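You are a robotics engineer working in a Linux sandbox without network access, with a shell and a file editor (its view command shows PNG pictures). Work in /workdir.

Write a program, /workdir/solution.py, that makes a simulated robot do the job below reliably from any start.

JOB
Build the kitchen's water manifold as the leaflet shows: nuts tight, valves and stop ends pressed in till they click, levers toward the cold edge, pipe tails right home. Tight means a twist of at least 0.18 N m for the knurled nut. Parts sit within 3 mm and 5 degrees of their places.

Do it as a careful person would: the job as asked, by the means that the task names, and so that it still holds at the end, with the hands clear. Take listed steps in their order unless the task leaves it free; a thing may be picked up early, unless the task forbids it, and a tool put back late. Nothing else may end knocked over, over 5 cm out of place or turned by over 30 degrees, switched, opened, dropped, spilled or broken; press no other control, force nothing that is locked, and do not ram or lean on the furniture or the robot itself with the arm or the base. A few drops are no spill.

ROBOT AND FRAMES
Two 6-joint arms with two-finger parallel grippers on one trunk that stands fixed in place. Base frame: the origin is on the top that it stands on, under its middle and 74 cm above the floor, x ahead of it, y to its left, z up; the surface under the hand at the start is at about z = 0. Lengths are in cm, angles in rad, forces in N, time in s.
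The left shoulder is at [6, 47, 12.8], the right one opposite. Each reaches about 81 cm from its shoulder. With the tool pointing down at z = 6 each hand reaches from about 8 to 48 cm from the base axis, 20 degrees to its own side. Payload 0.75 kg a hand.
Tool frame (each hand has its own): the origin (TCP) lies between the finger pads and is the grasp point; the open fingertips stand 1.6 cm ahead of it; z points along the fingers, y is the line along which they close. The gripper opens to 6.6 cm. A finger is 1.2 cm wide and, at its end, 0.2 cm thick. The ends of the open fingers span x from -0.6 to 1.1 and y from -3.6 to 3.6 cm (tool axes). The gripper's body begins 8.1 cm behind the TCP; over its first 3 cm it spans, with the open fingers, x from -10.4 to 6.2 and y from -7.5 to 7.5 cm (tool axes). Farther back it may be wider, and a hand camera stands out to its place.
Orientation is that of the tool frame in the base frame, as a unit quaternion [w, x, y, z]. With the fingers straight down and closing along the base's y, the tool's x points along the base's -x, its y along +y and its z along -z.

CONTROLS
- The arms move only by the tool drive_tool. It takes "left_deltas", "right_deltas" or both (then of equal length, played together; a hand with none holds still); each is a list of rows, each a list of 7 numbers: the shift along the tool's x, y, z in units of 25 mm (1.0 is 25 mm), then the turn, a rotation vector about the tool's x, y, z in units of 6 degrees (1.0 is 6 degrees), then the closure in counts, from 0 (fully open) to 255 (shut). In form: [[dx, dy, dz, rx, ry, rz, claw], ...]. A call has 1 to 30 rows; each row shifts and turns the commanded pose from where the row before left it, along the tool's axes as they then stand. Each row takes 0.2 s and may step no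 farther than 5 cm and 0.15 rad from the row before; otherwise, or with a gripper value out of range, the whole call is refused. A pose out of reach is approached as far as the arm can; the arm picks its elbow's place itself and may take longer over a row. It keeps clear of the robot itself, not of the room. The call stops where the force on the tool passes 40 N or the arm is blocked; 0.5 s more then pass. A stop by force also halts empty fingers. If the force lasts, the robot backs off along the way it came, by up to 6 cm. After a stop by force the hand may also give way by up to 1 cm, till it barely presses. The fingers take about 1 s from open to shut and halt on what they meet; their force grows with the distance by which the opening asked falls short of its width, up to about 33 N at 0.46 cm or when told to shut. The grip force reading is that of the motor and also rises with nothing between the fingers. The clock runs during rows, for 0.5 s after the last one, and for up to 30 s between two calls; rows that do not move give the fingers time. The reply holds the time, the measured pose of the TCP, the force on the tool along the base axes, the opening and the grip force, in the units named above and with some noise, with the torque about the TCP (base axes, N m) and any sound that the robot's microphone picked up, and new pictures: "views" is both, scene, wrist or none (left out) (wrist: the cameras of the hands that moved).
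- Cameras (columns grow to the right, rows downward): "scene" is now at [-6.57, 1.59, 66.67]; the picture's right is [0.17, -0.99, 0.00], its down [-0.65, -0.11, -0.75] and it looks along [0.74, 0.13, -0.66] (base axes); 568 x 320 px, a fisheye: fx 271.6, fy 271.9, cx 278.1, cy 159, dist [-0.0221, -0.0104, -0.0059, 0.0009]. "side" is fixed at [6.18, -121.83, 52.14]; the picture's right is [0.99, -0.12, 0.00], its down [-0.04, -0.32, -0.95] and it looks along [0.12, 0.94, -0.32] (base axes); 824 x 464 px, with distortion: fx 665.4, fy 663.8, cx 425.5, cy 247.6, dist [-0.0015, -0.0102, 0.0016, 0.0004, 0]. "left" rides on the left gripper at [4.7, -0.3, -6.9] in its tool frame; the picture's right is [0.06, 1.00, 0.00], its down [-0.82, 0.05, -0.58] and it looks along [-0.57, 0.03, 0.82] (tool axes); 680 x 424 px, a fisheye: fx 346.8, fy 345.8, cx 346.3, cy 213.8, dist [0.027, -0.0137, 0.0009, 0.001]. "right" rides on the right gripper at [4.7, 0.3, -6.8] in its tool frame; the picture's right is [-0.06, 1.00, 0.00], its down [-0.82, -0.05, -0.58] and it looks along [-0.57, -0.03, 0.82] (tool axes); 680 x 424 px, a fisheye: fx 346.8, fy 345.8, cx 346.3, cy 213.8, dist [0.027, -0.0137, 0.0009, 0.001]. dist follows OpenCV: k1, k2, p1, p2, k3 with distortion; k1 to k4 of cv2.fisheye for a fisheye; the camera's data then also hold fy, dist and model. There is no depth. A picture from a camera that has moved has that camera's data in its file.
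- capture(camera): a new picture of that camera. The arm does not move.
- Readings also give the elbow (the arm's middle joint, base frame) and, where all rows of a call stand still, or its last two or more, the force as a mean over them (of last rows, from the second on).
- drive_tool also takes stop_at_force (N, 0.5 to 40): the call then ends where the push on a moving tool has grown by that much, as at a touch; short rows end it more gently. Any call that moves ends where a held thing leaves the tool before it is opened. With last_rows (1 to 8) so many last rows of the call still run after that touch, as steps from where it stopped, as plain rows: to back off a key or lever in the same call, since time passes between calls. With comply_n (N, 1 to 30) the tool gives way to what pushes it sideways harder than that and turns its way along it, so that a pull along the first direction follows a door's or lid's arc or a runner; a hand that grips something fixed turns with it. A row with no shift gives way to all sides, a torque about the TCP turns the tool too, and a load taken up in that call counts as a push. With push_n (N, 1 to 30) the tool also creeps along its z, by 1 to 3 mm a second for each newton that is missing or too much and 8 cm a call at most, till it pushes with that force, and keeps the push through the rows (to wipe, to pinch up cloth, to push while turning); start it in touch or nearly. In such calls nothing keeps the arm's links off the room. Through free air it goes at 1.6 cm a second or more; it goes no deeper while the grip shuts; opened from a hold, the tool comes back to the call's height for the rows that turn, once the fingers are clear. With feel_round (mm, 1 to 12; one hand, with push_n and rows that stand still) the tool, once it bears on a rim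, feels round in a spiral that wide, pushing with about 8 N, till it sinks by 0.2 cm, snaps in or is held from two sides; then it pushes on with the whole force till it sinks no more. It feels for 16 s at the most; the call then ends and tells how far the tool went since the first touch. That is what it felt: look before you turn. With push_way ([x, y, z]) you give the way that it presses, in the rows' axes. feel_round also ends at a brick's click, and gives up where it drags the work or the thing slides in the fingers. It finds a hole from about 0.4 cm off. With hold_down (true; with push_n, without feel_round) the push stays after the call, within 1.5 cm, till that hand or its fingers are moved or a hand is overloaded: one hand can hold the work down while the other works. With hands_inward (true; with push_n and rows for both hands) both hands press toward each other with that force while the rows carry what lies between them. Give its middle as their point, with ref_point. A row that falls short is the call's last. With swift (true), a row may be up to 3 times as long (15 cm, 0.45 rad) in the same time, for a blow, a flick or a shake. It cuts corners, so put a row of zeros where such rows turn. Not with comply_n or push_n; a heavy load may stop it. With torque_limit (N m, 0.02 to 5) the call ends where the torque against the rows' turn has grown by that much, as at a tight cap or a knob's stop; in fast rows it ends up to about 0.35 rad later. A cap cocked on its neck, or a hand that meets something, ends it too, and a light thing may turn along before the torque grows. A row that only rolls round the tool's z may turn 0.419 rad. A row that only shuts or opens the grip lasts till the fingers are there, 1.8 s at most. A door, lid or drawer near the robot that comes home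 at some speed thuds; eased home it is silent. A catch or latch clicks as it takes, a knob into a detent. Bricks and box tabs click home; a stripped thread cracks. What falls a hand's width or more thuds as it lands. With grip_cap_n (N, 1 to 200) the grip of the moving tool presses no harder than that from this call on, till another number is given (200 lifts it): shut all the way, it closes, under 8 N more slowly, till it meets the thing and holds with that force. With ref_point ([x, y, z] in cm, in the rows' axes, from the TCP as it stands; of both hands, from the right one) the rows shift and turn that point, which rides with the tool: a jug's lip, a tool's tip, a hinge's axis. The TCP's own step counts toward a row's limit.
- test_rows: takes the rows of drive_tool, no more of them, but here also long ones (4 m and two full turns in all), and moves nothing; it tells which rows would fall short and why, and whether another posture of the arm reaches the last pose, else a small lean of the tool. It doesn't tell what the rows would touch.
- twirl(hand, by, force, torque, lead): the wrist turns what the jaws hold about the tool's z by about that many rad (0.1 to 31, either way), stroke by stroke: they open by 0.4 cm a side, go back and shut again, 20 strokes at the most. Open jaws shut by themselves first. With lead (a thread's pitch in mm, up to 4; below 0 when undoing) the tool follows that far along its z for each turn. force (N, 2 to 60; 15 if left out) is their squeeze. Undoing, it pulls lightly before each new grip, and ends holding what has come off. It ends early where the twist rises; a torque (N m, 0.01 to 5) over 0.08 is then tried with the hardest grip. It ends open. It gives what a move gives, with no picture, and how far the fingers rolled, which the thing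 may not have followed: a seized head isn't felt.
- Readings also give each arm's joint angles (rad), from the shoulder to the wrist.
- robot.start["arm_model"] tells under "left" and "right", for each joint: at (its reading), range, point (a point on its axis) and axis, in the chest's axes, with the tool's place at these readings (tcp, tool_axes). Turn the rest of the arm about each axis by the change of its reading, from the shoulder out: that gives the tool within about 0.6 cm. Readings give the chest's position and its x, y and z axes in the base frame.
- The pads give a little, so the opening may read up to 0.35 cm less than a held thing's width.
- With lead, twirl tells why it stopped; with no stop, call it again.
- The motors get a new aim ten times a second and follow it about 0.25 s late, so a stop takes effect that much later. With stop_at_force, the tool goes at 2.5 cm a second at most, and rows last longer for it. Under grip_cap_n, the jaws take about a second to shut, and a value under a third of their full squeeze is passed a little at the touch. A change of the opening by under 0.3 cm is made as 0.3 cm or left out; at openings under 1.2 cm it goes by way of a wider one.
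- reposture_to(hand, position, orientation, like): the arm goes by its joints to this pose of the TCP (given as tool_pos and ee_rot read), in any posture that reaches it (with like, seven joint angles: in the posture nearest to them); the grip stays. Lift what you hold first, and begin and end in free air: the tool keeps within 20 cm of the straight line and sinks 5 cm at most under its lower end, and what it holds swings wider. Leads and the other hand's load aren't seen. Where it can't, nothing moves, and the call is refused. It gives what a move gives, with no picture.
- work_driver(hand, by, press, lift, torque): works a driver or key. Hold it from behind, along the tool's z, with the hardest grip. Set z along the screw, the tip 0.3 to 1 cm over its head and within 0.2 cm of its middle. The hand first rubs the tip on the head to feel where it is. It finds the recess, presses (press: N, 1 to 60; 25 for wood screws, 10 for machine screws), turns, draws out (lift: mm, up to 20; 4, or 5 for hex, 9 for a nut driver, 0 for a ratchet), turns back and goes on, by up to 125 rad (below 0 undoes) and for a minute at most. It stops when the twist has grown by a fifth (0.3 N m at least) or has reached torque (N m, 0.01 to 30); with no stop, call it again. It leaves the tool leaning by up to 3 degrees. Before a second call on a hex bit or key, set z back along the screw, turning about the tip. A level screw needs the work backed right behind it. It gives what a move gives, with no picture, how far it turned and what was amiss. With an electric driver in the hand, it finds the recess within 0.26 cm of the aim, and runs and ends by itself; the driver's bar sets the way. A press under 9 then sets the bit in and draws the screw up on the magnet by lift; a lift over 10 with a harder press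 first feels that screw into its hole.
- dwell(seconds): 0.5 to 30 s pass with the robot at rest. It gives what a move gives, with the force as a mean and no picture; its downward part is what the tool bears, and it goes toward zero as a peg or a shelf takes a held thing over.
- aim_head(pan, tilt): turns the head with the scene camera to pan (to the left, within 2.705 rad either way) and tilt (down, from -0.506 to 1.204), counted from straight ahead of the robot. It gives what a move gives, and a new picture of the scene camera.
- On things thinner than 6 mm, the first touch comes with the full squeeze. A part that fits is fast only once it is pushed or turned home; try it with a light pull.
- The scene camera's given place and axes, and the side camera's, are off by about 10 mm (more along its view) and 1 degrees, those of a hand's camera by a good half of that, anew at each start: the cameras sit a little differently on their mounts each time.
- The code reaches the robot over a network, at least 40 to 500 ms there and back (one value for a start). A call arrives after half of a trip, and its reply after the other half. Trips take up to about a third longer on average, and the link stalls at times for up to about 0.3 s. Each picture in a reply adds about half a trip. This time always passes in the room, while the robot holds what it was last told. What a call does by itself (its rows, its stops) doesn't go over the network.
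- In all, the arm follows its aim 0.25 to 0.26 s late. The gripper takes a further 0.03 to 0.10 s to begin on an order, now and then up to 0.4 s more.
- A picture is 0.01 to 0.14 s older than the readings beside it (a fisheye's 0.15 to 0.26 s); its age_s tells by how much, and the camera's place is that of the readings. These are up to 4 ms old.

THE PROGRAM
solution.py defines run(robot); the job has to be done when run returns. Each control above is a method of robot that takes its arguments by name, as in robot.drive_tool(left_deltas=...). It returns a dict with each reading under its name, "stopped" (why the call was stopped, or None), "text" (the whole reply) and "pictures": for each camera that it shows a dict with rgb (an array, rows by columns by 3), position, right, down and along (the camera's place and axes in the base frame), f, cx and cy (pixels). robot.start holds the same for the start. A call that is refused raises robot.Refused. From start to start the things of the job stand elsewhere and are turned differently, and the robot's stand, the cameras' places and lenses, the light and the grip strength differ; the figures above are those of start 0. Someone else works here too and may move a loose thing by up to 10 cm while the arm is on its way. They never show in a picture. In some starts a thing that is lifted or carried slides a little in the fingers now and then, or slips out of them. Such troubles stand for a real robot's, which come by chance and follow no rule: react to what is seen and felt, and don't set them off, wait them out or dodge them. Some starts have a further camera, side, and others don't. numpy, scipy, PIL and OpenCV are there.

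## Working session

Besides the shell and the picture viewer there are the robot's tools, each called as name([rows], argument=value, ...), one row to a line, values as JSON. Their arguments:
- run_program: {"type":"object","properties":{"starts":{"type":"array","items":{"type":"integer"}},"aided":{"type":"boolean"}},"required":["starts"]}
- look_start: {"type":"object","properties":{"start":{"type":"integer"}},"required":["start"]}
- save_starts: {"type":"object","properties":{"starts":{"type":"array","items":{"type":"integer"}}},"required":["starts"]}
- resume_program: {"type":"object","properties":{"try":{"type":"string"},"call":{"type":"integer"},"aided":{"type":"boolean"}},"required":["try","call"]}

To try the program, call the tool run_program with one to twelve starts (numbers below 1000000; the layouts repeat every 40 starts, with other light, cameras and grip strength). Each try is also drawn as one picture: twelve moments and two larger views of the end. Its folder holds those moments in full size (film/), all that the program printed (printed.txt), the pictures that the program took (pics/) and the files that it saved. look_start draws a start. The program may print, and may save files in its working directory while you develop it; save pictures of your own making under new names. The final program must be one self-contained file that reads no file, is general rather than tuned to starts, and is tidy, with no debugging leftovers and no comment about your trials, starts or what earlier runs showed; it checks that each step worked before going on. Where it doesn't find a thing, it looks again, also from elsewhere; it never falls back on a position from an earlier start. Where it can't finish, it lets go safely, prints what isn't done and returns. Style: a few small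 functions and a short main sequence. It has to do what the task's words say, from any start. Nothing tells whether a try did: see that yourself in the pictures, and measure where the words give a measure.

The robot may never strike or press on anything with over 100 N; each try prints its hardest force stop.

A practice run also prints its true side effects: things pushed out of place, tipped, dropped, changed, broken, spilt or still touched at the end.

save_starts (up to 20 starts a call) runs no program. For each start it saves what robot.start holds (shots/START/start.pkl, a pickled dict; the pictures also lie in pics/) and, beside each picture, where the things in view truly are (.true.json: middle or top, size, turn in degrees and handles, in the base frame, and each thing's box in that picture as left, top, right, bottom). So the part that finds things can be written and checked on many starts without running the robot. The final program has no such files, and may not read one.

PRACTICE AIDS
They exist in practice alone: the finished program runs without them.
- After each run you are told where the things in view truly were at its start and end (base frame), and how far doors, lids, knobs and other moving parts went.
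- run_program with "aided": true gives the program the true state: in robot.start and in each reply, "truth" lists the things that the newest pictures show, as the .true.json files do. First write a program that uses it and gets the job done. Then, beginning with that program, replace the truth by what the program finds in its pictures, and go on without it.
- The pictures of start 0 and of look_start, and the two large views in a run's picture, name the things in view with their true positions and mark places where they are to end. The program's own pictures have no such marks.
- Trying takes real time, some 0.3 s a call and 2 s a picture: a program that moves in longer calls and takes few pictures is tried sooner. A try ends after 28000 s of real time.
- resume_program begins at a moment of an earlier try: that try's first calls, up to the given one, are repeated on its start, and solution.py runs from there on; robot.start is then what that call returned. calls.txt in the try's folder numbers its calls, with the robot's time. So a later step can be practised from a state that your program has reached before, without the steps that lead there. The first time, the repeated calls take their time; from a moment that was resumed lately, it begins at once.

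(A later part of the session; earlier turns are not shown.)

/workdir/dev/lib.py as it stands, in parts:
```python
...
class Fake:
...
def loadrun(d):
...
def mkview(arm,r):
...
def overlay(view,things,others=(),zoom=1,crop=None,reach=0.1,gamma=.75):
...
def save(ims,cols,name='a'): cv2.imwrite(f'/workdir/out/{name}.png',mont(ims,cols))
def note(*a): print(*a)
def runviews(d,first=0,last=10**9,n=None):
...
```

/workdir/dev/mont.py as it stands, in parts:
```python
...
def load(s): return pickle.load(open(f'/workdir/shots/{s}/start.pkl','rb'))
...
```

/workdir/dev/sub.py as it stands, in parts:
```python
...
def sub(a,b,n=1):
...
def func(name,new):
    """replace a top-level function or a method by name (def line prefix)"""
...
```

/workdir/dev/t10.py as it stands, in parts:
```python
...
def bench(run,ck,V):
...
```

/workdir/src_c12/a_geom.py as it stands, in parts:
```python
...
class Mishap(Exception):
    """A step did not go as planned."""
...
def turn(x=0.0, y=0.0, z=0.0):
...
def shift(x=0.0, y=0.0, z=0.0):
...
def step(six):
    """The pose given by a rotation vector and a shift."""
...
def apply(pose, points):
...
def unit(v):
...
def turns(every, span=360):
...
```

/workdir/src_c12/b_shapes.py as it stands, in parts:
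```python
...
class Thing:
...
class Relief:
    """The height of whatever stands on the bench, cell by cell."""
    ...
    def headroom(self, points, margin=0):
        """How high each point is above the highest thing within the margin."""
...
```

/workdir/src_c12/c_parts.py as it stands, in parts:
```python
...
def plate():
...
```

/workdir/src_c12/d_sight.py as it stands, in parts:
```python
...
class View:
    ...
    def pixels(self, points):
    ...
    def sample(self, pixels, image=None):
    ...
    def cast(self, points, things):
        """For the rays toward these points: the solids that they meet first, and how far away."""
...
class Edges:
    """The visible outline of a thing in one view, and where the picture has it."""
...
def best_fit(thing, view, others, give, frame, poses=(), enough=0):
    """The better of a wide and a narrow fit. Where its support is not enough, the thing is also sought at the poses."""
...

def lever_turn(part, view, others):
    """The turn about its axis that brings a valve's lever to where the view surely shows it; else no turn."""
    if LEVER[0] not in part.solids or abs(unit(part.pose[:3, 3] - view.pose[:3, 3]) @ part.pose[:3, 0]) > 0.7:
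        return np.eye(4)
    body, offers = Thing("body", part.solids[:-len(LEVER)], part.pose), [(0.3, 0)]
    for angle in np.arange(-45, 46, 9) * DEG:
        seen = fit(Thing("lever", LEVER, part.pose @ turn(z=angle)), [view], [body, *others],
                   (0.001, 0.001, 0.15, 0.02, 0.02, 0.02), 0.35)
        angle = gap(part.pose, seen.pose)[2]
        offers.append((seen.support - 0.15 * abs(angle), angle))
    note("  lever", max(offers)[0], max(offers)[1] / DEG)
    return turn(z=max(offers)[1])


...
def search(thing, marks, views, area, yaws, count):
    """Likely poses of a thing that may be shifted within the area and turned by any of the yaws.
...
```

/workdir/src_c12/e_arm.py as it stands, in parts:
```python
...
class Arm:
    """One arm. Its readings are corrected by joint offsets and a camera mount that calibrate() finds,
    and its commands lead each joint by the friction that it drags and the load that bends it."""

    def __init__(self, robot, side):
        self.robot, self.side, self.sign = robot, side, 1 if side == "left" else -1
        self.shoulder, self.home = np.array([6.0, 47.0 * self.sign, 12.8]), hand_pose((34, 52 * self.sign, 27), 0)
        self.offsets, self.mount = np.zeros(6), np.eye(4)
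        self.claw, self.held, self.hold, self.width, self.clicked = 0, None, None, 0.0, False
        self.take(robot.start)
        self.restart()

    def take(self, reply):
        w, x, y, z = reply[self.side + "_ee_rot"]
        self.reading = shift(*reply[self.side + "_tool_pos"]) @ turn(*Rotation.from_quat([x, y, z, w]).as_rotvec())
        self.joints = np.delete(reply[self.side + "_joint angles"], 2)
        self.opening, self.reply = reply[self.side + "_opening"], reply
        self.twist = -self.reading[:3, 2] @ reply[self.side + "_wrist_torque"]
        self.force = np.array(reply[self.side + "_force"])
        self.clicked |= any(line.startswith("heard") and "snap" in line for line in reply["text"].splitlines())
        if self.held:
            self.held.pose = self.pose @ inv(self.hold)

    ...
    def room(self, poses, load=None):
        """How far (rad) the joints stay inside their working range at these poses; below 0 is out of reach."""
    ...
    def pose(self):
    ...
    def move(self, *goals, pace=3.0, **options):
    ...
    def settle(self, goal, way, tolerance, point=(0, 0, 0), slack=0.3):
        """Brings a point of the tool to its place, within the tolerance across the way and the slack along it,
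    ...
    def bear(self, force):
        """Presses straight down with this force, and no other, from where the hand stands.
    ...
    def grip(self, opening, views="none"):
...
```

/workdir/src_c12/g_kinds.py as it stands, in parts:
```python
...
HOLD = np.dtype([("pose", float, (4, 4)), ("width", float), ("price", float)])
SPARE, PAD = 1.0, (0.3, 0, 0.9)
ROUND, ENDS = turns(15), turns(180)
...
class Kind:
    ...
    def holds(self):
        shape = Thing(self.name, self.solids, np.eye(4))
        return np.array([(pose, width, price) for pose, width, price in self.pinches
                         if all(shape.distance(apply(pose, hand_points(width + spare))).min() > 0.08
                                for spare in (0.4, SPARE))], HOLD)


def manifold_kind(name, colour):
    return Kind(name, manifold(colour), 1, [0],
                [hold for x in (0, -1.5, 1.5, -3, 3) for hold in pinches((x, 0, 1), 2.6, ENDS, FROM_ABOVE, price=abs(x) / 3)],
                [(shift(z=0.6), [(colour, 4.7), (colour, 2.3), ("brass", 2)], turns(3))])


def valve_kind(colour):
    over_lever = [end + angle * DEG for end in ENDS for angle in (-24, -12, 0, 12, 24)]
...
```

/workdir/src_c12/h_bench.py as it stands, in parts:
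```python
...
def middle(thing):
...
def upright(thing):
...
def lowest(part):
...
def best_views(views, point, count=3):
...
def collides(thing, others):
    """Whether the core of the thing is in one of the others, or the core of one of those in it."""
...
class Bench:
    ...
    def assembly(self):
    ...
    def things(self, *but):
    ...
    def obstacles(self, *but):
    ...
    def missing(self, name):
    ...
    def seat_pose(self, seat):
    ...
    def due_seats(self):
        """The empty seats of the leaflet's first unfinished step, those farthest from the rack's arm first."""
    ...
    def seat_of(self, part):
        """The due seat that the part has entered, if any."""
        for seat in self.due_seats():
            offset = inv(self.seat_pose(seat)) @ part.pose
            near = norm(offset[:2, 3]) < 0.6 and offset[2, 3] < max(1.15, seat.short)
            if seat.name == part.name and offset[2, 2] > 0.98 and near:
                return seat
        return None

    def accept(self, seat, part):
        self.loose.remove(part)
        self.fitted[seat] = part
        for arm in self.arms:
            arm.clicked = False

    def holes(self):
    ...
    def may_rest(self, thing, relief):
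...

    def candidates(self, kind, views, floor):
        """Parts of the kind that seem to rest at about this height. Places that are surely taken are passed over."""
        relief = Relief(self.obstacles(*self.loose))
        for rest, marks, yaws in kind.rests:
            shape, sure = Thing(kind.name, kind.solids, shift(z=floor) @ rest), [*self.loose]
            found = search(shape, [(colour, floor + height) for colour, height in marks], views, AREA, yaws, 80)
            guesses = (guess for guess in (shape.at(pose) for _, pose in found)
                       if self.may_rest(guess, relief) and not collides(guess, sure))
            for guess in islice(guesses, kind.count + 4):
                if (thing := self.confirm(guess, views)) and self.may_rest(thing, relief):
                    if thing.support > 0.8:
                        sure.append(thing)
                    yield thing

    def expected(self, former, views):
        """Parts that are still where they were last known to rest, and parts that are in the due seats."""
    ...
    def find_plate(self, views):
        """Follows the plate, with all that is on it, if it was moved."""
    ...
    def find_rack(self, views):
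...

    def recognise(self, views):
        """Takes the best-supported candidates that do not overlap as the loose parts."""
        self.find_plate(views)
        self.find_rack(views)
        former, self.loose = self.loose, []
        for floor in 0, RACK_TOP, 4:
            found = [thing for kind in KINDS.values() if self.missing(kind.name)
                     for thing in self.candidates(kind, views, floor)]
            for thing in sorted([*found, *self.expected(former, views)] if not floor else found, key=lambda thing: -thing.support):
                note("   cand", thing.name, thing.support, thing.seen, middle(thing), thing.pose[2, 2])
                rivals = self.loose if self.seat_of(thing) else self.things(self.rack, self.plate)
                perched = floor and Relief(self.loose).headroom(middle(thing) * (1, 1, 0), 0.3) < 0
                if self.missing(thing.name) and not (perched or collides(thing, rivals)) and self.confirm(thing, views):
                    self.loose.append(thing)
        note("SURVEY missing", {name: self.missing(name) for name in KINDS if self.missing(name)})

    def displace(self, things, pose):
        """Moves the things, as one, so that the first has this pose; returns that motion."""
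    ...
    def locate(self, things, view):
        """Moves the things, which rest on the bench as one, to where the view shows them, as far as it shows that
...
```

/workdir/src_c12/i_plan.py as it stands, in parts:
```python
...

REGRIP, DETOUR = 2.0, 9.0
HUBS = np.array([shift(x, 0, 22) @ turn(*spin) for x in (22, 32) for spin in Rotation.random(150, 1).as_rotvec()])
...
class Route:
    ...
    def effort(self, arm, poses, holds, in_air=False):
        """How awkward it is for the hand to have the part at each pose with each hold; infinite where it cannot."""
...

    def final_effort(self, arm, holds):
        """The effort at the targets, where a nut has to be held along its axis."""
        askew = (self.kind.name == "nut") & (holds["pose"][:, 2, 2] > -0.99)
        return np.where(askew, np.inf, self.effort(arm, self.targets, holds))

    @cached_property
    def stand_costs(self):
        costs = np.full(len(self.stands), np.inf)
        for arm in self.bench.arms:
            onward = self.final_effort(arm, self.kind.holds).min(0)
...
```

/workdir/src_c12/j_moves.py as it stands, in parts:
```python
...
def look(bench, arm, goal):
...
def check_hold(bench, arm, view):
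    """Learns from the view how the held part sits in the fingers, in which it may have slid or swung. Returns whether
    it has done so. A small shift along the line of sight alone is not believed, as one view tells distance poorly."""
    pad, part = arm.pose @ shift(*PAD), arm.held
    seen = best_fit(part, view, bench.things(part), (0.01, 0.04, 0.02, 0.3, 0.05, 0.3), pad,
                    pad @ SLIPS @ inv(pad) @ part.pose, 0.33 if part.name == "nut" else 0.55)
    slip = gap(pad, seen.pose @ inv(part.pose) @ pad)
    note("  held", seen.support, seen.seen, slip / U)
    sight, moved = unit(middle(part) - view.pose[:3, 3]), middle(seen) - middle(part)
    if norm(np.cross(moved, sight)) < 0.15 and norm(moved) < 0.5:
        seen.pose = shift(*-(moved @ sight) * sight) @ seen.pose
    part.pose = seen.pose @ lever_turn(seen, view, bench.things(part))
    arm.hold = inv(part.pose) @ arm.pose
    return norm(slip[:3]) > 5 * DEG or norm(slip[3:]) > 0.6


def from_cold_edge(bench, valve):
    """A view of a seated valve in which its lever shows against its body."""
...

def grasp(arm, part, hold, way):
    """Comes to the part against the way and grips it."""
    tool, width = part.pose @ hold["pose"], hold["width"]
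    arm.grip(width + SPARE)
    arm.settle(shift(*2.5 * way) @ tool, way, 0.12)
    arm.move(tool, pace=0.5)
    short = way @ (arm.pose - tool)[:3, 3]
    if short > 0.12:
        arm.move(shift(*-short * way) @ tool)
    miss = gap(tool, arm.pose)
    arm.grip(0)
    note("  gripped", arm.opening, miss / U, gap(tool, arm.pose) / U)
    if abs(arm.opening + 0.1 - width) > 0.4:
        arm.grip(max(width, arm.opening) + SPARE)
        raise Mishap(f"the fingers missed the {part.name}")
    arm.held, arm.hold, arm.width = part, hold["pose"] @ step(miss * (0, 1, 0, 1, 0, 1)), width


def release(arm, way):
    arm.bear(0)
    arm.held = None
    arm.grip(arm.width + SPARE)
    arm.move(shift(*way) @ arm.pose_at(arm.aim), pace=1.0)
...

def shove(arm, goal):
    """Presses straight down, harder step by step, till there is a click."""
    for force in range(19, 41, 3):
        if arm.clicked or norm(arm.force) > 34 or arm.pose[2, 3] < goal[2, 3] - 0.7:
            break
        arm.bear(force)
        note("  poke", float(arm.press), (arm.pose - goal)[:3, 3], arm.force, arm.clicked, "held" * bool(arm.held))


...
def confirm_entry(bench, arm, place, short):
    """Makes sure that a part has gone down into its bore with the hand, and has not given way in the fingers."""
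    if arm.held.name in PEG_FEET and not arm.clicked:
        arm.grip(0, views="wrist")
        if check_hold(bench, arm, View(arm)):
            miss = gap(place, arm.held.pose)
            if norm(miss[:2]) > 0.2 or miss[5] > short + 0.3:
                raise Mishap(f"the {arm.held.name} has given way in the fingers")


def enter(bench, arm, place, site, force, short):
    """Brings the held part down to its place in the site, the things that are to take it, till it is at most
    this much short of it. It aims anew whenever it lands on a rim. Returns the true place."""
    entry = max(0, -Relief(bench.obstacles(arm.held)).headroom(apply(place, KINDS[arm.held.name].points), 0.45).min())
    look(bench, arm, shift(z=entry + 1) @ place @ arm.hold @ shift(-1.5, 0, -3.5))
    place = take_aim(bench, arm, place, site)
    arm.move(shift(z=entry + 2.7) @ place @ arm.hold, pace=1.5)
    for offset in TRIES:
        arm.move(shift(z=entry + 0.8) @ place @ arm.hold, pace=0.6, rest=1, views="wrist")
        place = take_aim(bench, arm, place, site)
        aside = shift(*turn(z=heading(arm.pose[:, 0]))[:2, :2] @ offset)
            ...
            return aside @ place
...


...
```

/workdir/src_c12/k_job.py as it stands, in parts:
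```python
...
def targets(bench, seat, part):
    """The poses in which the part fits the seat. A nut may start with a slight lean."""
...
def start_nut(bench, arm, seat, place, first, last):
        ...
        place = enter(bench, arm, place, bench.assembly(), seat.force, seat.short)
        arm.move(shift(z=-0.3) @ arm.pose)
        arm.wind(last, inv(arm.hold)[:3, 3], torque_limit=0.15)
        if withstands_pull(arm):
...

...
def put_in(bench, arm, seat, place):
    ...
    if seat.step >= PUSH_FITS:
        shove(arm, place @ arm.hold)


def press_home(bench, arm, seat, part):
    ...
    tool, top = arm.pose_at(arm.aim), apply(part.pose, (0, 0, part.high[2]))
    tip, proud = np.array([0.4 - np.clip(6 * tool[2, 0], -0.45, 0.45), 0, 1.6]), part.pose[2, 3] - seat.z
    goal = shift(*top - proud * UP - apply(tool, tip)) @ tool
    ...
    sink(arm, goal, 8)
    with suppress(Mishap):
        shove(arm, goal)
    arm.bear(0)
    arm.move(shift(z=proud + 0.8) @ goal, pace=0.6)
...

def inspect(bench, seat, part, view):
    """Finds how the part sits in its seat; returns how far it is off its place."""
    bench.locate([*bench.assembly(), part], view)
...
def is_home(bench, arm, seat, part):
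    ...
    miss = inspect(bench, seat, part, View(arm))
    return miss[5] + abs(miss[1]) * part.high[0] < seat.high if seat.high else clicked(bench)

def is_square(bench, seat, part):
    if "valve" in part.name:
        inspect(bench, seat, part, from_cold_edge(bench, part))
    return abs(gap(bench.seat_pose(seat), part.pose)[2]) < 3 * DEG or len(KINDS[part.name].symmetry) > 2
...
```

```bash
cd /workdir; cat > dev/e14.py <<'E'
from sub import *
sub('''    and its commands lead each joint by the friction that it drags and the load that bends it."""
''','''    and its commands lead each joint by the friction that it drags and the load that bends it."""
    clicked = False  # Shared, as the robot has one microphone.
''')
sub("self.claw, self.held, self.hold, self.width, self.clicked = 0, None, None, 0.0, False","self.claw, self.held, self.hold, self.width = 0, None, None, 0.0")
sub('''        self.clicked |= any(line.startswith("heard") and "snap" in line for line in reply["text"].splitlines())
''','''        heard = " ".join(line for line in reply["text"].splitlines() if line.startswith("heard"))
        Arm.clicked = "snap" in heard or Arm.clicked and "pop" not in heard
''')
sub('''        for arm in self.arms:
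            arm.clicked = False
''','''        Arm.clicked = False
''')
func('clicked','')
sub("else clicked(bench)","else Arm.clicked")
sub("if arm.held.name in PEG_FEET and not arm.clicked:","if arm.held.name in PEG_FEET and not Arm.clicked:")
func('shove','''
def shove(arm, goal, most=34):
    """Presses straight down, harder step by step, till there is a click or the force reads more than the most.
    A stop by force ends that too; it is a mishap only if it has made the hand draw its part out again."""
    try:
        for force in range(19, 41, 3):
            if Arm.clicked or norm(arm.force) > most or arm.pose[2, 3] < goal[2, 3] - 0.7:
                return
            arm.bear(force)
            note("  poke", float(arm.press), (arm.pose - goal)[:3, 3], arm.force, arm.clicked, "held" * bool(arm.held))
    except Mishap:
        if arm.held and arm.pose[2, 3] > goal[2, 3] + 1.2:
            raise
''')
sub('''    with suppress(Mishap):
        shove(arm, goal)
''','''    shove(arm, goal)
''')
sub("        shove(arm, place @ arm.hold)\n","        shove(arm, place @ arm.hold, 25 if seat.name == \"pipe\" else 34)\n")
sub('''    look(bench, arm, shift(z=entry + 1) @ place''','''    Arm.clicked = False
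    look(bench, arm, shift(z=entry + 1) @ place''')
sub("near = norm(offset[:2, 3]) < 0.6 and","near = norm(offset[:2, 3]) < 0.9 and")
func('final_effort','''
    def final_effort(self, arm, holds):
        """The effort at the targets. A nut has to be held along its axis, and should lean as little as can be."""
        costs = self.effort(arm, self.targets, holds)
        if self.kind.name != "nut":
            return costs
        lean = np.arccos(np.minimum(self.targets[:, 2, 2, None], 1))
        return np.where(holds["pose"][:, 2, 2] > -0.99, np.inf, 2 * costs + 22 * lean)
''')
sub("REGRIP, DETOUR = 2.0, 9.0","REGRIP, DETOUR = 2.0, 11.0")
sub('''        arm.move(shift(z=-0.3) @ arm.pose)
''','''        goal = place @ arm.hold
        arm.move(shift(*(arm.pose - goal)[:3, 3] - 0.3 * UP) @ goal)
''')
func('grasp','''
def grasp(arm, part, hold, way):
    """Comes to the part against the way and grips it."""
    tool, width = part.pose @ hold["pose"], hold["width"]
    depth = ((apply(part.pose, KINDS[part.name].points) - apply(tool, TIP)) @ way).max()
    above = shift(*np.clip(depth + 0.6, 2.5, 4.2) * way) @ tool
    arm.grip(width + SPARE)
    arm.settle(above if arm.room(above) > -0.03 else shift(*2.5 * way) @ tool, way, 0.12)
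    arm.move(tool, pace=0.5)
    short = way @ (arm.pose - tool)[:3, 3]
    if short > 0.12 and arm.force @ way < 12:
        arm.move(shift(*-short * way) @ tool)
    if arm.force @ way > 12:
        arm.bear(0)
    miss = gap(tool, arm.pose)
    arm.grip(0)
    note("  gripped", arm.opening, miss / U, gap(tool, arm.pose) / U, arm.force)
    if abs(arm.opening + 0.1 - width) > 0.4:
        arm.grip(max(width, arm.opening) + SPARE)
        raise Mishap(f"the fingers missed the {part.name}")
    arm.held, arm.hold, arm.width = part, hold["pose"] @ step(miss * (0, 1, 0, 1, 0, 1)), width
''')
sub("SPARE, PAD = 1.0, (0.3, 0, 0.9)","SPARE, PAD, TIP = 1.0, (0.3, 0, 0.9), (0.4, 0, 1.6)")
sub("tip, proud = np.array([0.4 - np.clip(6 * tool[2, 0], -0.45, 0.45), 0, 1.6]), part.pose[2, 3] - seat.z","tip, proud = np.subtract(TIP, (np.clip(6 * tool[2, 0], -0.45, 0.45), 0, 0)), part.pose[2, 3] - seat.z")
E
cd dev && python3 e14.py && cd .. && grep -n "clicked" src/*.py | head -20; for r in runs/03[12]_*; do awk -v r=$r '/ lever /{a=$4; if (a>10||a<-10) print substr(r,6), prev2 " || " $0} {prev2=substr($0,1,70)}' $r/notes.txt; done | head -70
```

```text
src/e_arm.py:23:    clicked = False  # Shared, as the robot has one microphone.
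src/e_arm.py:41:        Arm.clicked = "snap" in heard or Arm.clicked and "pop" not in heard
src/h_bench.py:4:# It is home when it looks no more than this much too high or, where no such height is given, when it has clicked.
src/h_bench.py:91:        Arm.clicked = False
src/j_moves.py:199:        note("  lower", float(arm.press), gap(goal @ inv(arm.hold), arm.held.pose) / U if arm.held else gap(goal, arm.pose) / U, arm.force, "snap" * arm.clicked)
src/j_moves.py:216:            if Arm.clicked or norm(arm.force) > most or arm.pose[2, 3] < goal[2, 3] - 0.7:
src/j_moves.py:219:            note("  poke", float(arm.press), (arm.pose - goal)[:3, 3], arm.force, arm.clicked, "held" * bool(arm.held))
src/j_moves.py:248:    if arm.held.name in PEG_FEET and not Arm.clicked:
src/j_moves.py:260:    Arm.clicked = False
src/k_job.py:164:    return miss[5] + abs(miss[1]) * part.high[0] < seat.high if seat.high else Arm.clicked
031_start165 909   offered 0.74 139 [ 0.38 -1.89  0.22 -0.05 -0.06  0.21] || 909   lever 0.66 25.49
031_start169 771   held 0.74 199 [-0.12  0.7  -0.05 -0.1   0.    0.32] || 771   lever 0.31 18.77
031_start169 784   held 0.75 185 [-0.29  0.03 -0.12 -0.15  0.02  0.35] || 784   lever 0.38 -26.51
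031_start169 814   held 0.76 204 [ 0.03 -0.23 -0.87 -0.13  0.02  0.28] || 814   lever 0.31 24.34
031_start169 875   locate plate 0.76 724 [ 0.14  0.38  0.31  0.04 -0.05 -0.11] [ 0. || 875   lever 0.61 -25.97
031_start176 966   held 0.75 208 [ 0.01  0.19 -0.09  0.05  0.   -0.06] || 966   lever 0.38 -26.07
031_start176 979   held 0.72 213 [-0.15 -0.21  0.07  0.06 -0.02 -0.07] || 979   lever 0.38 25.6
031_start176 993   locate plate 0.66 887 [ 0.16  0.08  0.35 -0.07 -0.   -0.18] [-0. || 993   lever 0.65 26.31
031_start176 1068   held 0.78 208 [-0.03 -0.49  0.14 -0.07  0.02 -0.01] || 1068   lever 0.3 -11.98
031_start176 1070   held 0.74 217 [ 0.09  0.52 -0.06 -0.02 -0.04  0.01] || 1070   lever 0.3 11.67
031_start181 822   held 0.75 205 [ 0.53 -0.   -0.28  0.01  0.03  0.1 ] || 822   lever 0.42 -11.99
031_start181 834   held 0.73 216 [ 0.19 -2.75  0.24  0.01 -0.03  0.08] || 834   lever 0.38 -13.19
031_start181 872   locate plate 0.59 738 [ 0.26  0.14  0.01 -0.03  0.03 -0.03] [-0. || 872   lever 0.49 31.55
031_start183 1046   held 0.66 140 [ 0.02 -1.13 -0.26 -0.11  0.02  0.13] || 1046   lever 0.38 -25.64
031_start191 719   locate plate 0.83 493 [ 0.01  0.03  0.09 -0.06 -0.01  0.02] [-0. || 719   lever 0.3 27.49
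031_start191 722   locate plate 0.74 881 [ 0.03  0.34  0.12 -0.02  0.    0.01] [-0. || 722   lever 0.58 -25.92
031_start191 877   locate plate 0.79 713 [ 0.07 -0.1   0.27  0.01  0.02  0.1 ] [0.0 || 877   lever 0.32 22.77
031_start191 880   locate plate 0.73 743 [ 0.25 -0.09  0.26  0.04  0.07 -0.05] [0.0 || 880   lever 0.58 -23.01
032_start227 595   held 0.78 262 [-0.07  0.51 -0.22  0.05  0.01 -0.08] || 595   lever 0.43 -12.39
032_start227 661   locate plate 0.72 848 [-0.3   0.21  0.22 -0.05 -0.01 -0.01] [-0. || 661   lever 0.32 -20.46
032_start227 664   locate plate 0.77 1125 [-0.14  0.    0.04  0.07  0.04 -0.08] [0. || 664   lever 0.46 20.59
032_start228 1101   held 0.7 215 [-0.02 -0.21 -0.07 -0.04 -0.    0.02] || 1101   lever 0.37 17.72
032_start228 1112   held 0.73 227 [-0.12  0.54 -0.19  0.01  0.02  0.01] || 1112   lever 0.45 -17.35
032_start230 689   held 0.72 252 [-0.03  0.55 -0.34  0.06  0.   -0.11] || 689   lever 0.46 14.24
032_start232 487   held 0.55 233 [-0.37 -0.07  0.25  0.1  -0.02 -0.08] || 487   lever 0.47 -38.49
032_start232 503   held 0.53 191 [ 0.29 -1.09 -0.23 -0.04 -0.05 -0.06] || 503   lever 0.38 45.16
032_start232 509   locate plate 0.79 453 [-0.18  0.31  0.33 -0.    0.08 -0.06] [0.  || 509   lever 0.33 -18.76
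032_start232 591   locate plate 0.76 731 [-0.09  0.29  0.03  0.05 -0.12  0.02] [ 0. || 591   lever 0.47 48.82
032_start235 512   held 0.63 271 [ 0.11 -0.04  0.16  0.12 -0.05 -0.39] || 512   lever 0.46 14.88
032_start235 526   held 0.67 216 [-0.1   0.09  0.1   0.19 -0.   -0.42] || 526   lever 0.47 -25.06
032_start235 538   locate plate 0.64 636 [-0.33  0.59  0.24  0.02 -0.03 -0.11] [ 0. || 538   lever 0.67 -28.35
032_start237 744   locate plate 0.69 877 [-0.4   0.08 -0.01  0.01  0.02 -0.02] [0.0 || 744   lever 0.36 15.77
032_start237 747   locate plate 0.68 1125 [-0.13  0.22  0.35 -0.05 -0.01 -0.02] [-0 || 747   lever 0.55 -18.53
```

```bash
cd /workdir; cat > dev/t71.py <<'E'
import pickle,glob,numpy as np,re
# force at the moment before closing in grasp
out=[]
for d in sorted(glob.glob('/workdir/runs/032_*')):
    log=pickle.load(open(d+'/log.pkl','rb'))
    for l in open(d+'/notes.txt'):
        if ' gripped ' in l:
            c=int(l.split()[0]); n,kw,r=log[c]; side=[k for k in kw if 'deltas' in k][0].split('_')[0]
            out.append((log[c-1][2][side+'_force'][2],d[-3:],c,l.split('[')[1].split(']')[0].split()[-1]))
f=np.array([o[0] for o in out]); print(len(f),np.percentile(f,[1,10,50,90,95,99]))
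print(sorted(out)[-14:])
E
python3 dev/t71.py
```

```text
247 [-2.278  3.4    4.4    8.56  14.69  28.606]
[(14.2, '230', 708, '-0.1'), (14.9, '227', 141, '-0.15'), (15.5, '238', 134, '-0.05'), (17.8, '232', 146, '-0.14'), (18.0, '235', 822, '0.02'), (22.4, '232', 175, '-0.21'), (23.4, '228', 183, '-0.22'), (23.6, '237', 161, '-0.21'), (23.9, '233', 172, '-0.33'), (24.3, '228', 242, '-0.22'), (26.5, '237', 214, '-0.16'), (30.4, '237', 136, '-0.45'), (37.4, '232', 577, '-1.02'), (38.8, '232', 522, '-1.03')]
```

```bash
cd /workdir; cat > dev/t72.py <<'E'
import glob,numpy as np,re
rows=[]
for d in sorted(glob.glob('/workdir/runs/03[12]_*')):
    L=open(d+'/notes.txt').read().splitlines(); cur=None; cold=False
    for i,l in enumerate(L):
        w=l.split()
        if len(w)<2: continue
        if w[1]=='spot' and 'valve' in l: cur=dict(run=d[-3:],c=w[0],held=[],spot=None,home=[],seated=False); cold=False
        if cur is None: continue
        if w[1]=='lever':
            p=L[i-1].split()[1]
            if p=='spot': cur['spot']=(float(w[2]),float(w[3]))
            elif p in('held','offered'): cur['held'].append((float(w[2]),float(w[3])))
        if w[1]=='cold': cold=True
        if w[1]=='RESULT' and 'valve' in l and cold:
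            yaw=float(re.findall(r'\[(.*?)\]',l)[-1].split()[2]); 
            if cur['held']: rows.append((cur,yaw))
            cur=None
a=np.array([(sum(h[1] for h in c['held']),y,max(h[0] for h in c['held'])) for c,y in rows])
print(len(a)); 
# had no correction been made the miss would be y+sum
for name,v in (('with',a[:,1]),('without',a[:,1]+a[:,0])): print(name,np.percentile(abs(v),[50,75,90,95,100]).round(1),(abs(v)>3).mean())
for c,y in rows:
    s=sum(h[1] for h in c['held'])
    if abs(s)>4 or abs(y)>5: print(c['run'],c['c'],c['spot'],c['held'],'final',y,'without',round(y+s,1))
E
python3 dev/t72.py
```

```text
115
with [ 0.8  1.7  4.4  8.3 30.7] 0.11304347826086956
without [ 1.4  2.8  6.2 11.1 27.6] 0.20869565217391303
165 898 None [(0.66, 25.49), (0.3, 0.0), (0.44, 0.26), (0.5, -0.02)] final 0.71 without 26.4
169 746 (0.59, 0.04) [(0.64, -0.58), (0.3, 0.0), (0.31, 18.77), (0.38, -26.51), (0.4, 6.14), (0.31, 24.34), (0.3, 0.0), (0.3, 0.0), (0.3, 0.0)] final -24.93 without -2.8
175 588 (0.48, 0.06) [(0.46, -7.73), (0.5, -0.74), (0.39, 0.01)] final -0.08 without -8.5
175 1097 None [(0.3, 0.0), (0.44, 8.02), (0.54, -0.31), (0.54, 0.0), (0.5, -1.46)] final -0.37 without 5.9
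176 803 (0.69, -0.15) [(0.43, -0.36), (0.68, 0.04), (0.54, 5.28)] final -2.0 without 3.0
176 853 (0.65, -0.07) [(0.73, 1.84), (0.3, 0.0), (0.3, 0.0), (0.5, -0.46), (0.66, -0.28), (0.36, -6.43), (0.48, 1.43), (0.61, -0.21)] final -4.2 without -8.3
176 957 (0.67, -0.12) [(0.33, -0.17), (0.38, -26.07), (0.38, 25.6)] final 26.32 without 25.7
181 797 None [(0.63, 0.64), (0.42, -11.99), (0.36, -0.7), (0.38, -13.19), (0.45, -4.84), (0.41, 1.11)] final 30.73 without 1.8
183 590 (0.5, -0.06) [(0.39, -8.94), (0.4, 0.35), (0.3, 0.0)] final -1.99 without -10.6
226 726 (0.35, -0.35) [(0.3, 0.0), (0.54, -1.98), (0.54, 0.27)] final 5.67 without 4.0
227 572 (0.67, 0.38) [(0.3, 0.0), (0.5, -0.54), (0.43, -12.39)] final 0.69 without -12.2
230 570 (0.59, 0.06) [(0.6, -0.13), (0.31, -8.3), (0.45, 7.55)] final 8.94 without 8.1
230 668 (0.72, 0.48) [(0.71, 0.03), (0.37, -0.45), (0.46, 14.24)] final 1.14 without 15.0
230 704 None [(0.3, 0.0), (0.32, -4.28), (0.3, 0.0), (0.3, 0.0)] final 4.61 without 0.3
232 478 (0.48, -0.09) [(0.39, -2.85), (0.47, -38.49), (0.38, 45.16)] final -18.73 without -14.9
233 727 (0.53, -0.16) [(0.39, -0.03), (0.3, 8.56), (0.54, -5.01)] final -6.02 without -2.5
235 494 (0.7, 0.06) [(0.33, 8.81), (0.46, 14.88), (0.47, -25.06)] final -26.25 without -27.6
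235 730 None [(0.62, 1.16), (0.39, -8.3), (0.3, 0.0), (0.3, 0.0)] final 8.08 without 0.9
236 624 None [(0.3, 0.0), (0.56, 3.23), (0.57, -0.03), (0.44, 4.44)] final -2.54 without 5.1
237 686 None [(0.58, 7.3), (0.43, -0.76), (0.44, -0.62), (0.6, -0.24), (0.5, -0.17)] final -2.24 without 3.3
239 460 (0.62, -0.1) [(0.54, -4.52), (0.58, -1.23), (0.69, -1.26)] final -2.62 without -9.6
239 605 (0.5, -0.06) [(0.41, -4.31), (0.36, 4.57), (0.42, -4.94), (0.39, 2.46)] final 6.33 without 4.1
```

```bash
cd /workdir; cat > dev/t73.py <<'E'
import glob,numpy as np,re
S=[]
for d in sorted(glob.glob('/workdir/runs/03[012]_*')):
    L=open(d+'/notes.txt').read().splitlines(); cold=False; got=None
    for i,l in enumerate(L):
        w=l.split()
        if len(w)<2: continue
        if w[1]=='cold': cold=True; got=None
        if w[1]=='lever' and cold: got=(float(w[2]),float(w[3]))
        if w[1]=='RESULT' and cold: S.append((got or (0,0))+(d[-3:],w[0])); cold=False
s=np.array([x[0] for x in S]); print(len(s),np.percentile(s,[0,2,5,10,50,90])); print(sorted(S)[:14])
E
python3 dev/t73.py; cat dev/t10.py | head -40
```

```text
206 [0.3    0.324  0.4425 0.48   0.61   0.745 ]
[(0.3, 0.0, '181', '1456'), (0.3, 0.0, '232', '512'), (0.3, 0.0, '232', '594'), (0.3, 0.0, '238', '516'), (0.32, 27.7, '131', '1073'), (0.36, -1.71, '228', '629'), (0.38, 0.2, '149', '714'), (0.43, 0.01, '154', '683'), (0.44, -2.5, '149', '639'), (0.44, -0.12, '178', '639'), (0.44, -0.04, '131', '742'), (0.45, -0.06, '175', '585'), (0.46, -0.04, '149', '522'), (0.46, 0.04, '154', '603')]
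from lib import *
import lib,time
rng=np.random.default_rng(0)
def bench(run,ck,V):
    d=pickle.load(open(f'/workdir/runs/{run}/ck{ck}.pkl','rb'))
    B=Bench([V[0].arm,V[-1].arm]); B.plate=Thing('plate',plate(),d['plate']); B.rack=Thing('rack',rack(),d['rack'])
    B.loose=[Thing(n,KINDS[n].solids,p) for n,p in d['loose']]; B.fitted={SEATS[k]:Thing(n,KINDS[n].solids,p) for k,(n,p) in d['fitted'].items()}
    return B
def test(B,v):
    p=apply(v.tool,(0,0,9)); 
    for part in sorted(B.loose,key=lambda t:norm(middle(t)-p))[:(5 if v.arm.side=='right' else 1)]:
        give=(0.02, 0.02, 0.2, 0.6, 0.6, 0.12); O=B.things(part)
        t0=time.time(); f=fit(part,[v],O,give); a=agreement(f,v,O); dt=time.time()-t0
        bad=[]
        for k in range(25):
            d=rng.uniform(.8,5); an=rng.uniform(0,6.28)
            g=fit(part.at(shift(d*np.cos(an),d*np.sin(an))@part.pose@turn(z=rng.normal()*.3)),[v],O,give)
            if norm(g.pose[:3,3]-f.pose[:3,3])>.25: bad.append((g.support,agreement(g,v,O),norm(g.pose[:3,3]-f.pose[:3,3])))
        bad=np.array(bad); k=np.argsort(-bad[:,0]*bad[:,1])[:3]
        print(v.call,part.name,'%.2f %.2f %.2fs'%(f.support,a,dt),'bad',bad[k].round(2).tolist())
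if __name__=='__main__':
    V,cal,log=runviews('020_start6',0); print([v.call for v in V if v.call>60])
    for ck in 60,91,117,146,172:
        test(bench('020_start6',ck,V),[v for v in V if v.call>ck][0])
    V,cal,log=runviews('022',0)
    test(bench('022_start6',308,V),[v for v in V if v.call+172==313][0])
```

```bash
cd /workdir; cat > dev/e15.py <<'E'
from sub import *
func('lever_turn','''
def lever_turn(part, view, others, span=45):
    """The turn about its axis, within the span in degrees, that brings a valve's lever to where the view surely
    shows it; else no turn. A wide span is for views in which the lever shows well, so there it takes less proof."""
    if LEVER[0] not in part.solids or abs(unit(part.pose[:3, 3] - view.pose[:3, 3]) @ part.pose[:3, 0]) > 0.7:
        return np.eye(4)
    body, offers = Thing("body", part.solids[:-len(LEVER)], part.pose), [(0.4 if span <= 45 else 0.3, 0)]
    for angle in np.arange(-span, span + 1, 9) * DEG:
        seen = fit(Thing("lever", LEVER, part.pose @ turn(z=angle)), [view], [body, *others],
                   (0.001, 0.001, 0.15, 0.02, 0.02, 0.02), 0.35)
        angle = gap(part.pose, seen.pose)[2]
        offers.append((seen.support - 0.25 * abs(angle) / (span * DEG), angle))
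    note("  lever", max(offers)[0], max(offers)[1] / DEG)
    return turn(z=max(offers)[1])
''')
sub('''def inspect(bench, seat, part, view):
''','''def inspect(bench, seat, part, view, span=45):
''')
sub('''    part.pose = seen.pose @ lever_turn(seen, view, bench.things(part))
    miss = gap(''','''    part.pose = seen.pose @ lever_turn(seen, view, bench.things(part), span)
    miss = gap(''')
sub("inspect(bench, seat, part, from_cold_edge(bench, part))","inspect(bench, seat, part, from_cold_edge(bench, part), 90)")
E
cd dev && python3 e15.py; cat > t74.py <<'E'
from t10 import *
import lib
lib.note=lambda *a:None
ims=[]
for arg in sys.argv[1:]:
    run,c=arg.split(':'); c=int(c)
    cks=sorted(int(f.split('ck')[-1][:-4]) for f in glob.glob(f'/workdir/runs/{run}/ck*.pkl'))
    V=runviews(run,0,c,1)[0]; v=V[0]
    a=[k for k in cks if k<c][-1]; b=[k for k in cks if k>=c][0]
    B=bench(run,a,V); B2=bench(run,b,V); B.plate.pose=B2.plate.pose
    for s,t in B.fitted.items(): t.pose=B2.fitted[s].pose
    new=[s for s in B2.fitted if s not in B.fitted]
    seat=new[0] if new else B.due_seats()[0]
    part=Thing(seat.name,KINDS[seat.name].solids,B.seat_pose(seat)); B.loose=[]
    B.locate([*B.assembly(),part],v)
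    seen=best_fit(part,v,B.things(),(0.02,0.02,0.03,.5,.5,.3),part.pose)
    body=Thing("body",part.solids[:-2],seen.pose); out=[]
    for an in np.arange(-90,91,9)*DEG:
        f=fit(Thing("lever",LEVER,seen.pose@turn(z=an)),[v],[body,*B.things()],(0.001,0.001,0.15,0.02,0.02,0.02),.35); out.append('%d:%.2f'%(gap(B.seat_pose(seat),f.pose)[2]/DEG,f.support))
    print(arg,seat[1:4],' '.join(out))
    ims.append(overlay(v,[seen],B.things(),3,(450,450)))
save(ims,3)
E
OMP_NUM_THREADS=1 python3 t74.py 031_start181:1456 032_start232:512 032_start232:594 032_start238:516 030_start131:1073 032_start228:629
```

```text
031_start181:1456 ('red valve', -7.2, 4.0) -90:0.00 -74:0.12 -73:0.12 -68:0.12 -57:0.20 -47:0.09 -36:0.00 -27:0.08 -17:0.18 -9:0.10 -1:0.00 10:0.14 17:0.22 30:0.09 34:0.17 40:0.23 50:0.21 62:0.11 74:0.11 79:0.17 89:0.06
032_start232:512 ('blue valve', -7.2, -4.0) -90:0.15 -75:0.18 -75:0.18 -60:0.27 -53:0.11 -45:0.10 -33:0.29 -26:0.24 -17:0.15 -10:0.13 -6:0.15 16:0.20 16:0.19 34:0.19 44:0.48 44:0.48 44:0.48 63:0.18 74:0.23 75:0.23 92:0.38
032_start232:594 ('blue valve', -7.2, -4.0) -89:0.31 -80:0.11 -70:0.11 -58:0.17 -55:0.15 -40:0.29 -36:0.23 -31:0.17 -23:0.12 1:0.13 1:0.13 5:0.06 13:0.03 35:0.22 35:0.22 43:0.21 53:0.12 64:0.00 73:0.00 82:0.10 92:0.33
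032_start238:516 ('red valve', 2.4, 4.0) -95:0.28 -88:0.36 -72:0.24 -68:0.19 -49:0.12 -43:0.15 -35:0.10 -26:0.16 -19:0.10 0:0.30 0:0.37 4:0.19 21:0.24 30:0.16 33:0.19 46:0.20 46:0.16 60:0.22 72:0.14 77:0.17 96:0.15
030_start131:1073 ('red valve', -7.2, 4.0) -88:0.06 -73:0.21 -71:0.23 -62:0.17 -49:0.12 -39:0.14 -36:0.23 -36:0.23 -14:0.08 -5:0.11 0:0.14 18:0.16 22:0.32 29:0.38 31:0.25 45:0.08 59:0.17 68:0.33 69:0.14 79:0.18 94:0.17
032_start228:629 ('red valve', -7.2, 4.0) -85:0.50 -80:0.33 -70:0.12 -59:0.11 -54:0.10 -38:0.07 -38:0.07 -25:0.22 -18:0.21 -10:0.32 1:0.46 2:0.50 20:0.26 28:0.16 30:0.10 51:0.18 57:0.29 61:0.29 68:0.19 80:0.14 85:0.12
```

View /workdir/out/a.png

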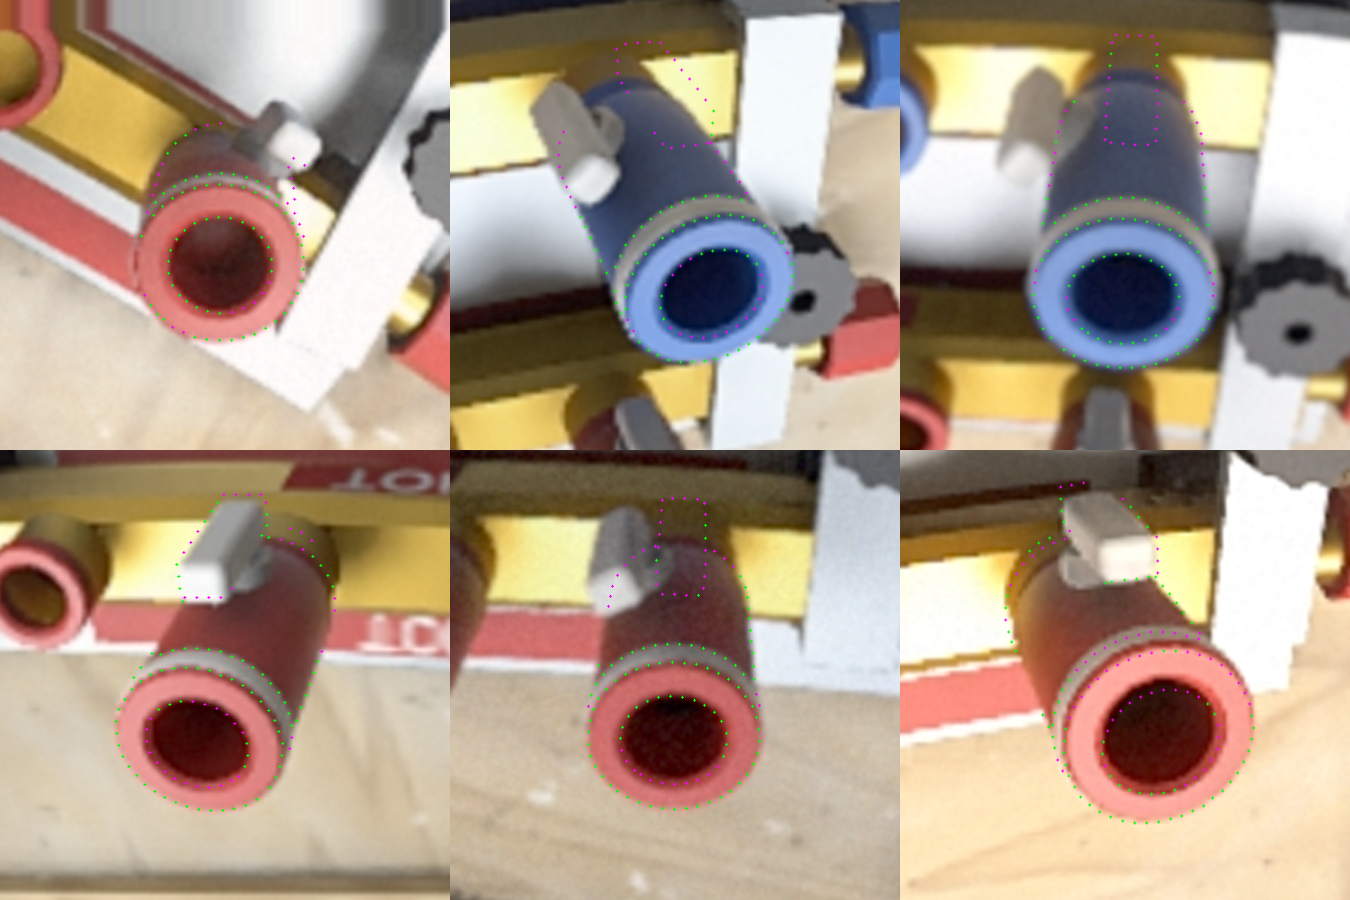

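```bash
cd /workdir/dev; cat > t75.py <<'E'
from t10 import *
import lib,re
lib.note=lambda *a:None
CORE=np.array([(x,y,z) for x in(-.18,.18) for y in (-2.2,-1.95) for z in np.linspace(2.35,4.55,7)])
out=[]
for d in sorted(glob.glob('/workdir/runs/03[12]_*')):
    run=d.split('/')[-1]; L=open(d+'/notes.txt').read().splitlines()
    cks=sorted(int(f.split('ck')[-1][:-4]) for f in glob.glob(d+'/ck*.pkl'))
    log=loadrun(run); arms={s:Arm(Fake(log[0][2]),s) for s in('left','right')}; cal=pickle.load(open(d+'/cal.pkl','rb'))
    for s,a in arms.items(): a.offsets,a.mount=cal[s]
    R=[(int(l.split()[0]),l,i) for i,l in enumerate(L) if ' RESULT ' in l and 'valve' in l]
    for (c0,l0,i0),(c1,l1,i1) in zip(R,R[1:]):
        if not any('cold edge' in l for l in L[i0:i1]) or c1-c0>8: continue
        yaw=float(re.findall(r'\[(.*?)\]',l1)[-1].split()[2]); w=L[i1-1].split(); sc=float(w[2]) if w[1]=='lever' else 0
        w=l1.split(); seat=[s for s in SEATS if s.name==w[2]+' '+w[3] and abs(s.x-float(w[4]))<.1][0]
        a=[k for k in cks if k<c0][-1]; b=[k for k in cks if k>=c1][:1]
        if not b: continue
        for kind,c in(('home',c0),('cold',c1)):
            r=log[c][2]; s=[s for s in r['pictures'] if s in arms][0]; v=mkview(arms[s],r)
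            B=bench(run,a,[v]); B.displace(B.assembly(),bench(run,b[0],[v]).plate.pose); B.loose=[]
            part=Thing(seat.name,KINDS[seat.name].solids,B.seat_pose(seat)@turn(z=yaw*DEG))
            try: B.locate([*B.assembly(),part],v)
            except Mishap: continue
            seen=best_fit(part,v,B.things(),(0.02,0.02,0.001,.5,.5,.3),part.pose)
            if abs(unit(seen.pose[:3,3]-v.pose[:3,3])@seen.pose[:3,0])>.7: continue
            body=Thing("body",part.solids[:-2],seen.pose); fits=[]
            for an in [None,*np.arange(-133,136,9)*DEG]:
                lev=Thing("lever",LEVER,seen.pose@turn(z=an or 0))
                f=fit(lev,[v],[body,*B.things()],(0.001,0.001,0.15,0.02,0.02,0.02),.35)
                row=[gap(seen.pose,f.pose)[2]/DEG,f.support,(an or 0)/DEG]
                for t in f,lev:
                    P=apply(t.pose,CORE); vis=v.cast(P,[t,body,v.fingers,*B.things()])[0]==LEVER[0]
                    row.append(v.sample(v.pixels(P)[None])[0][vis])
                fits.append(row)
            out.append((run,c,kind,sc,fits)); del r['pictures'][s]['rgb']
    print(run,len(out),flush=True)
pickle.dump(out,open('/workdir/out/lev.pkl','wb'))
E
OMP_NUM_THREADS=1 timeout 570 python3 t75.py | tail -2
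```

```text
031_start191 122
031_start194 122
```

```bash
cd /workdir/dev; ls -la ../out/lev.pkl; sed -i "s#glob.glob('/workdir/runs/03\[12\]_\*')):#glob.glob('/workdir/runs/'+sys.argv[1]+'_*')):#; s#out/lev.pkl','wb'#out/lev'+sys.argv[1]+'.pkl','wb'#" t75.py; (OMP_NUM_THREADS=1 nohup python3 t75.py 031 > ../out/l1.txt 2>&1 &); (OMP_NUM_THREADS=1 nohup python3 t75.py 032 > ../out/l2.txt 2>&1 &); sleep 5; cat t43.py; cat t6.py
```

```text
from t42 import *
run,c=sys.argv[1],int(sys.argv[2]); name=sys.argv[3]; B,W=survey_at(run,c); B.loose=[]
kind=KINDS[name]; relief=Relief(B.obstacles())
for rest,marks,yaws in kind.rests:
    shape=Thing(kind.name,kind.solids,rest); found=search(shape,marks,W,AREA,yaws,80); print('rest',len(found))
    n=0
    for s,p in found:
        g=shape.at(p)
        if B.may_rest(g,relief):
            f=fit(g, best_views(W, middle(g)), B.things(), (0.06, 0.06, 0.3, 1, 1, 0.4), frame=shift(*middle(g)))
            print('  %.2f'%s,middle(g).round(1),'%.2f'%f.support,f.seen,middle(f).round(1)); n+=1
            if n>=int(sys.argv[4]): break
from lib import *
# t6.py RUN:call[,call] ... : wrist pictures (centre crop)
ims=[]
for arg in sys.argv[1:]:
    run,cs=arg.split(':'); log=loadrun(run)
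    for c in map(int,cs.split(',')):
        for s,p in log[c][2]['pictures'].items():
            im=cv2.imread(p['file'])[40:400,130:560].copy(); cv2.putText(im,f'{run[-3:]} {c} {s}',(5,20),0,.6,(0,255,0),2); ims.append(im)
save(ims,3)ls: cannot access '../out/lev.pkl': No such file or directory
```

```bash
cd /workdir; cat > dev/e16.py <<'E'
from sub import *
sub('''                                for spare in (0.4, SPARE))], HOLD)
''','''                                for spare in (0.4, SPARE))], HOLD)

    def slants(self):
        """The ways in which a round part may rest against something."""
        body = max(self.solids, key=lambda solid: solid.radius)
        for tilt in np.arange(15, 170, 25) * DEG if self.name in (*PEG_FEET, "nut") else []:
            pose = shift(z=-apply(turn(y=tilt), self.points)[:, 2].min()) @ turn(y=tilt)
            heights = np.percentile(apply(pose, body.corners)[:, 2], (0, 100))
            yield pose, [(body.colour, height) for height in np.linspace(*heights, 5)[1:4]], turns(15)
''')
func('confirm','''
    def confirm(self, guess, views, tilt=0.06):
        """The guess fitted to the views, or None if they do not bear it out or other things hide most of it."""
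        views, frame = best_views(views, middle(guess)), shift(*middle(guess))
        thing = fit(guess, views, self.things(), (tilt, tilt, 0.3, 1, 1, 0.4), 0.67 + guess.high[0] / 30, frame)
        thing.support *= min(1, 1.6 * thing.seen / (1 + sum(len(Edges(view, thing, []).points) for view in views)))
        if thing.support < (0.38 if thing.name == "pipe" and upright(thing) else 0.5) or thing.seen < 40:
            return None
        thing.support += 0.1 * (upright(thing) and thing.name != "clamp")
        thing.pose = shift(z=max(0, -lowest(thing))) @ thing.pose
        return thing
''')
func('candidates','''
    def guesses(self, kind, rest, floor, views, taken):
        """Places where a part of the kind may rest in this way at about this height, the likeliest first."""
        relief, (pose, marks, yaws) = Relief(self.obstacles(*self.loose)), rest
        shape = Thing(kind.name, kind.solids, shift(z=floor) @ pose)
        for _, pose in search(shape, [(colour, floor + height) for colour, height in marks], views, AREA, yaws, 80):
            if self.may_rest(shape.at(pose), relief) and not collides(shape.at(pose), taken):
                yield shape.at(pose)

    def candidates(self, kind, views, floor):
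        """Parts of the kind that seem to rest at about this height. Places that are surely taken are passed over."""
        relief = Relief(self.obstacles(*self.loose))
        for rest in kind.rests:
            sure = [*self.loose]
            for guess in islice(self.guesses(kind, rest, floor, views, sure), kind.count + 4):
                if (thing := self.confirm(guess, views)) and self.may_rest(thing, relief):
                    if thing.support > 0.8:
                        sure.append(thing)
                    yield thing

    def strays(self, kind, views):
        """Parts of the kind that seem to lean on something."""
        rolls = turns(60) if "valve" in kind.name else [0]
        for rest, floor in product(kind.slants(), (0, 1.3, 2.6, 4)):
            for guess, roll in product(islice(self.guesses(kind, rest, floor, views, self.things(self.rack, self.plate)), 2), rolls):
                if thing := self.confirm(guess.at(guess.pose @ turn(z=roll)), views, 0.2):
                    yield thing
''')
func('recognise','''
    def adopt(self, found, views):
        """Takes the best-supported of the things found that do not overlap as loose parts."""
        for thing in sorted(found, key=lambda thing: -thing.support):
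            note("   cand", thing.name, thing.support, thing.seen, middle(thing), thing.pose[:3, 2], thing.pose[:3, 1])
            rivals = self.loose if self.seat_of(thing) else self.things(self.rack, self.plate)
            perched = lowest(thing) > 1.7 and Relief(self.loose).headroom(middle(thing) * (1, 1, 0), 0.3) < 0
            if self.missing(thing.name) and not (perched or collides(thing, rivals)) and self.confirm(thing, views):
                self.loose.append(thing)

    def recognise(self, views):
        """Finds the plate, the rack and the parts: first those that rest in a usual way, then those that lean."""
        self.find_plate(views)
        self.find_rack(views)
        former, self.loose = self.loose, []
        for floor in 0, RACK_TOP, 4:
            found = [thing for kind in KINDS.values() if self.missing(kind.name)
                     for thing in self.candidates(kind, views, floor)]
            self.adopt(found if floor else [*found, *self.expected(former, views)], views)
        for name in {seat.name for seat in self.due_seats()}:
            if self.missing(name):
                self.adopt(self.strays(KINDS[name], views), views)
        note("SURVEY missing", {name: self.missing(name) for name in KINDS if self.missing(name)})
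''')
E
cd dev; python3 e16.py; cat ../out/l1.txt ../out/l2.txt | tail -30
```

```text
031_start165 12
```

```bash
cd /workdir/dev; sleep 500; cat ../out/l1.txt ../out/l2.txt | tail -30; free -m | head -2
```

```text
031_start165 12
031_start168 24
031_start169 38
031_start175 52
031_start176 68
031_start178 80
031_start179 92
031_start181 100
031_start182 100
031_start183 110
031_start191 122
031_start194 122
032_start226 14
032_start227 26
032_start228 32
032_start230 48
032_start232 64
032_start233 76
032_start235 92
032_start236 104
032_start237 116
032_start238 128
032_start239 142
               total        used        free      shared  buff/cache   available
Mem:            3984         360        3367          13         505        3624
```

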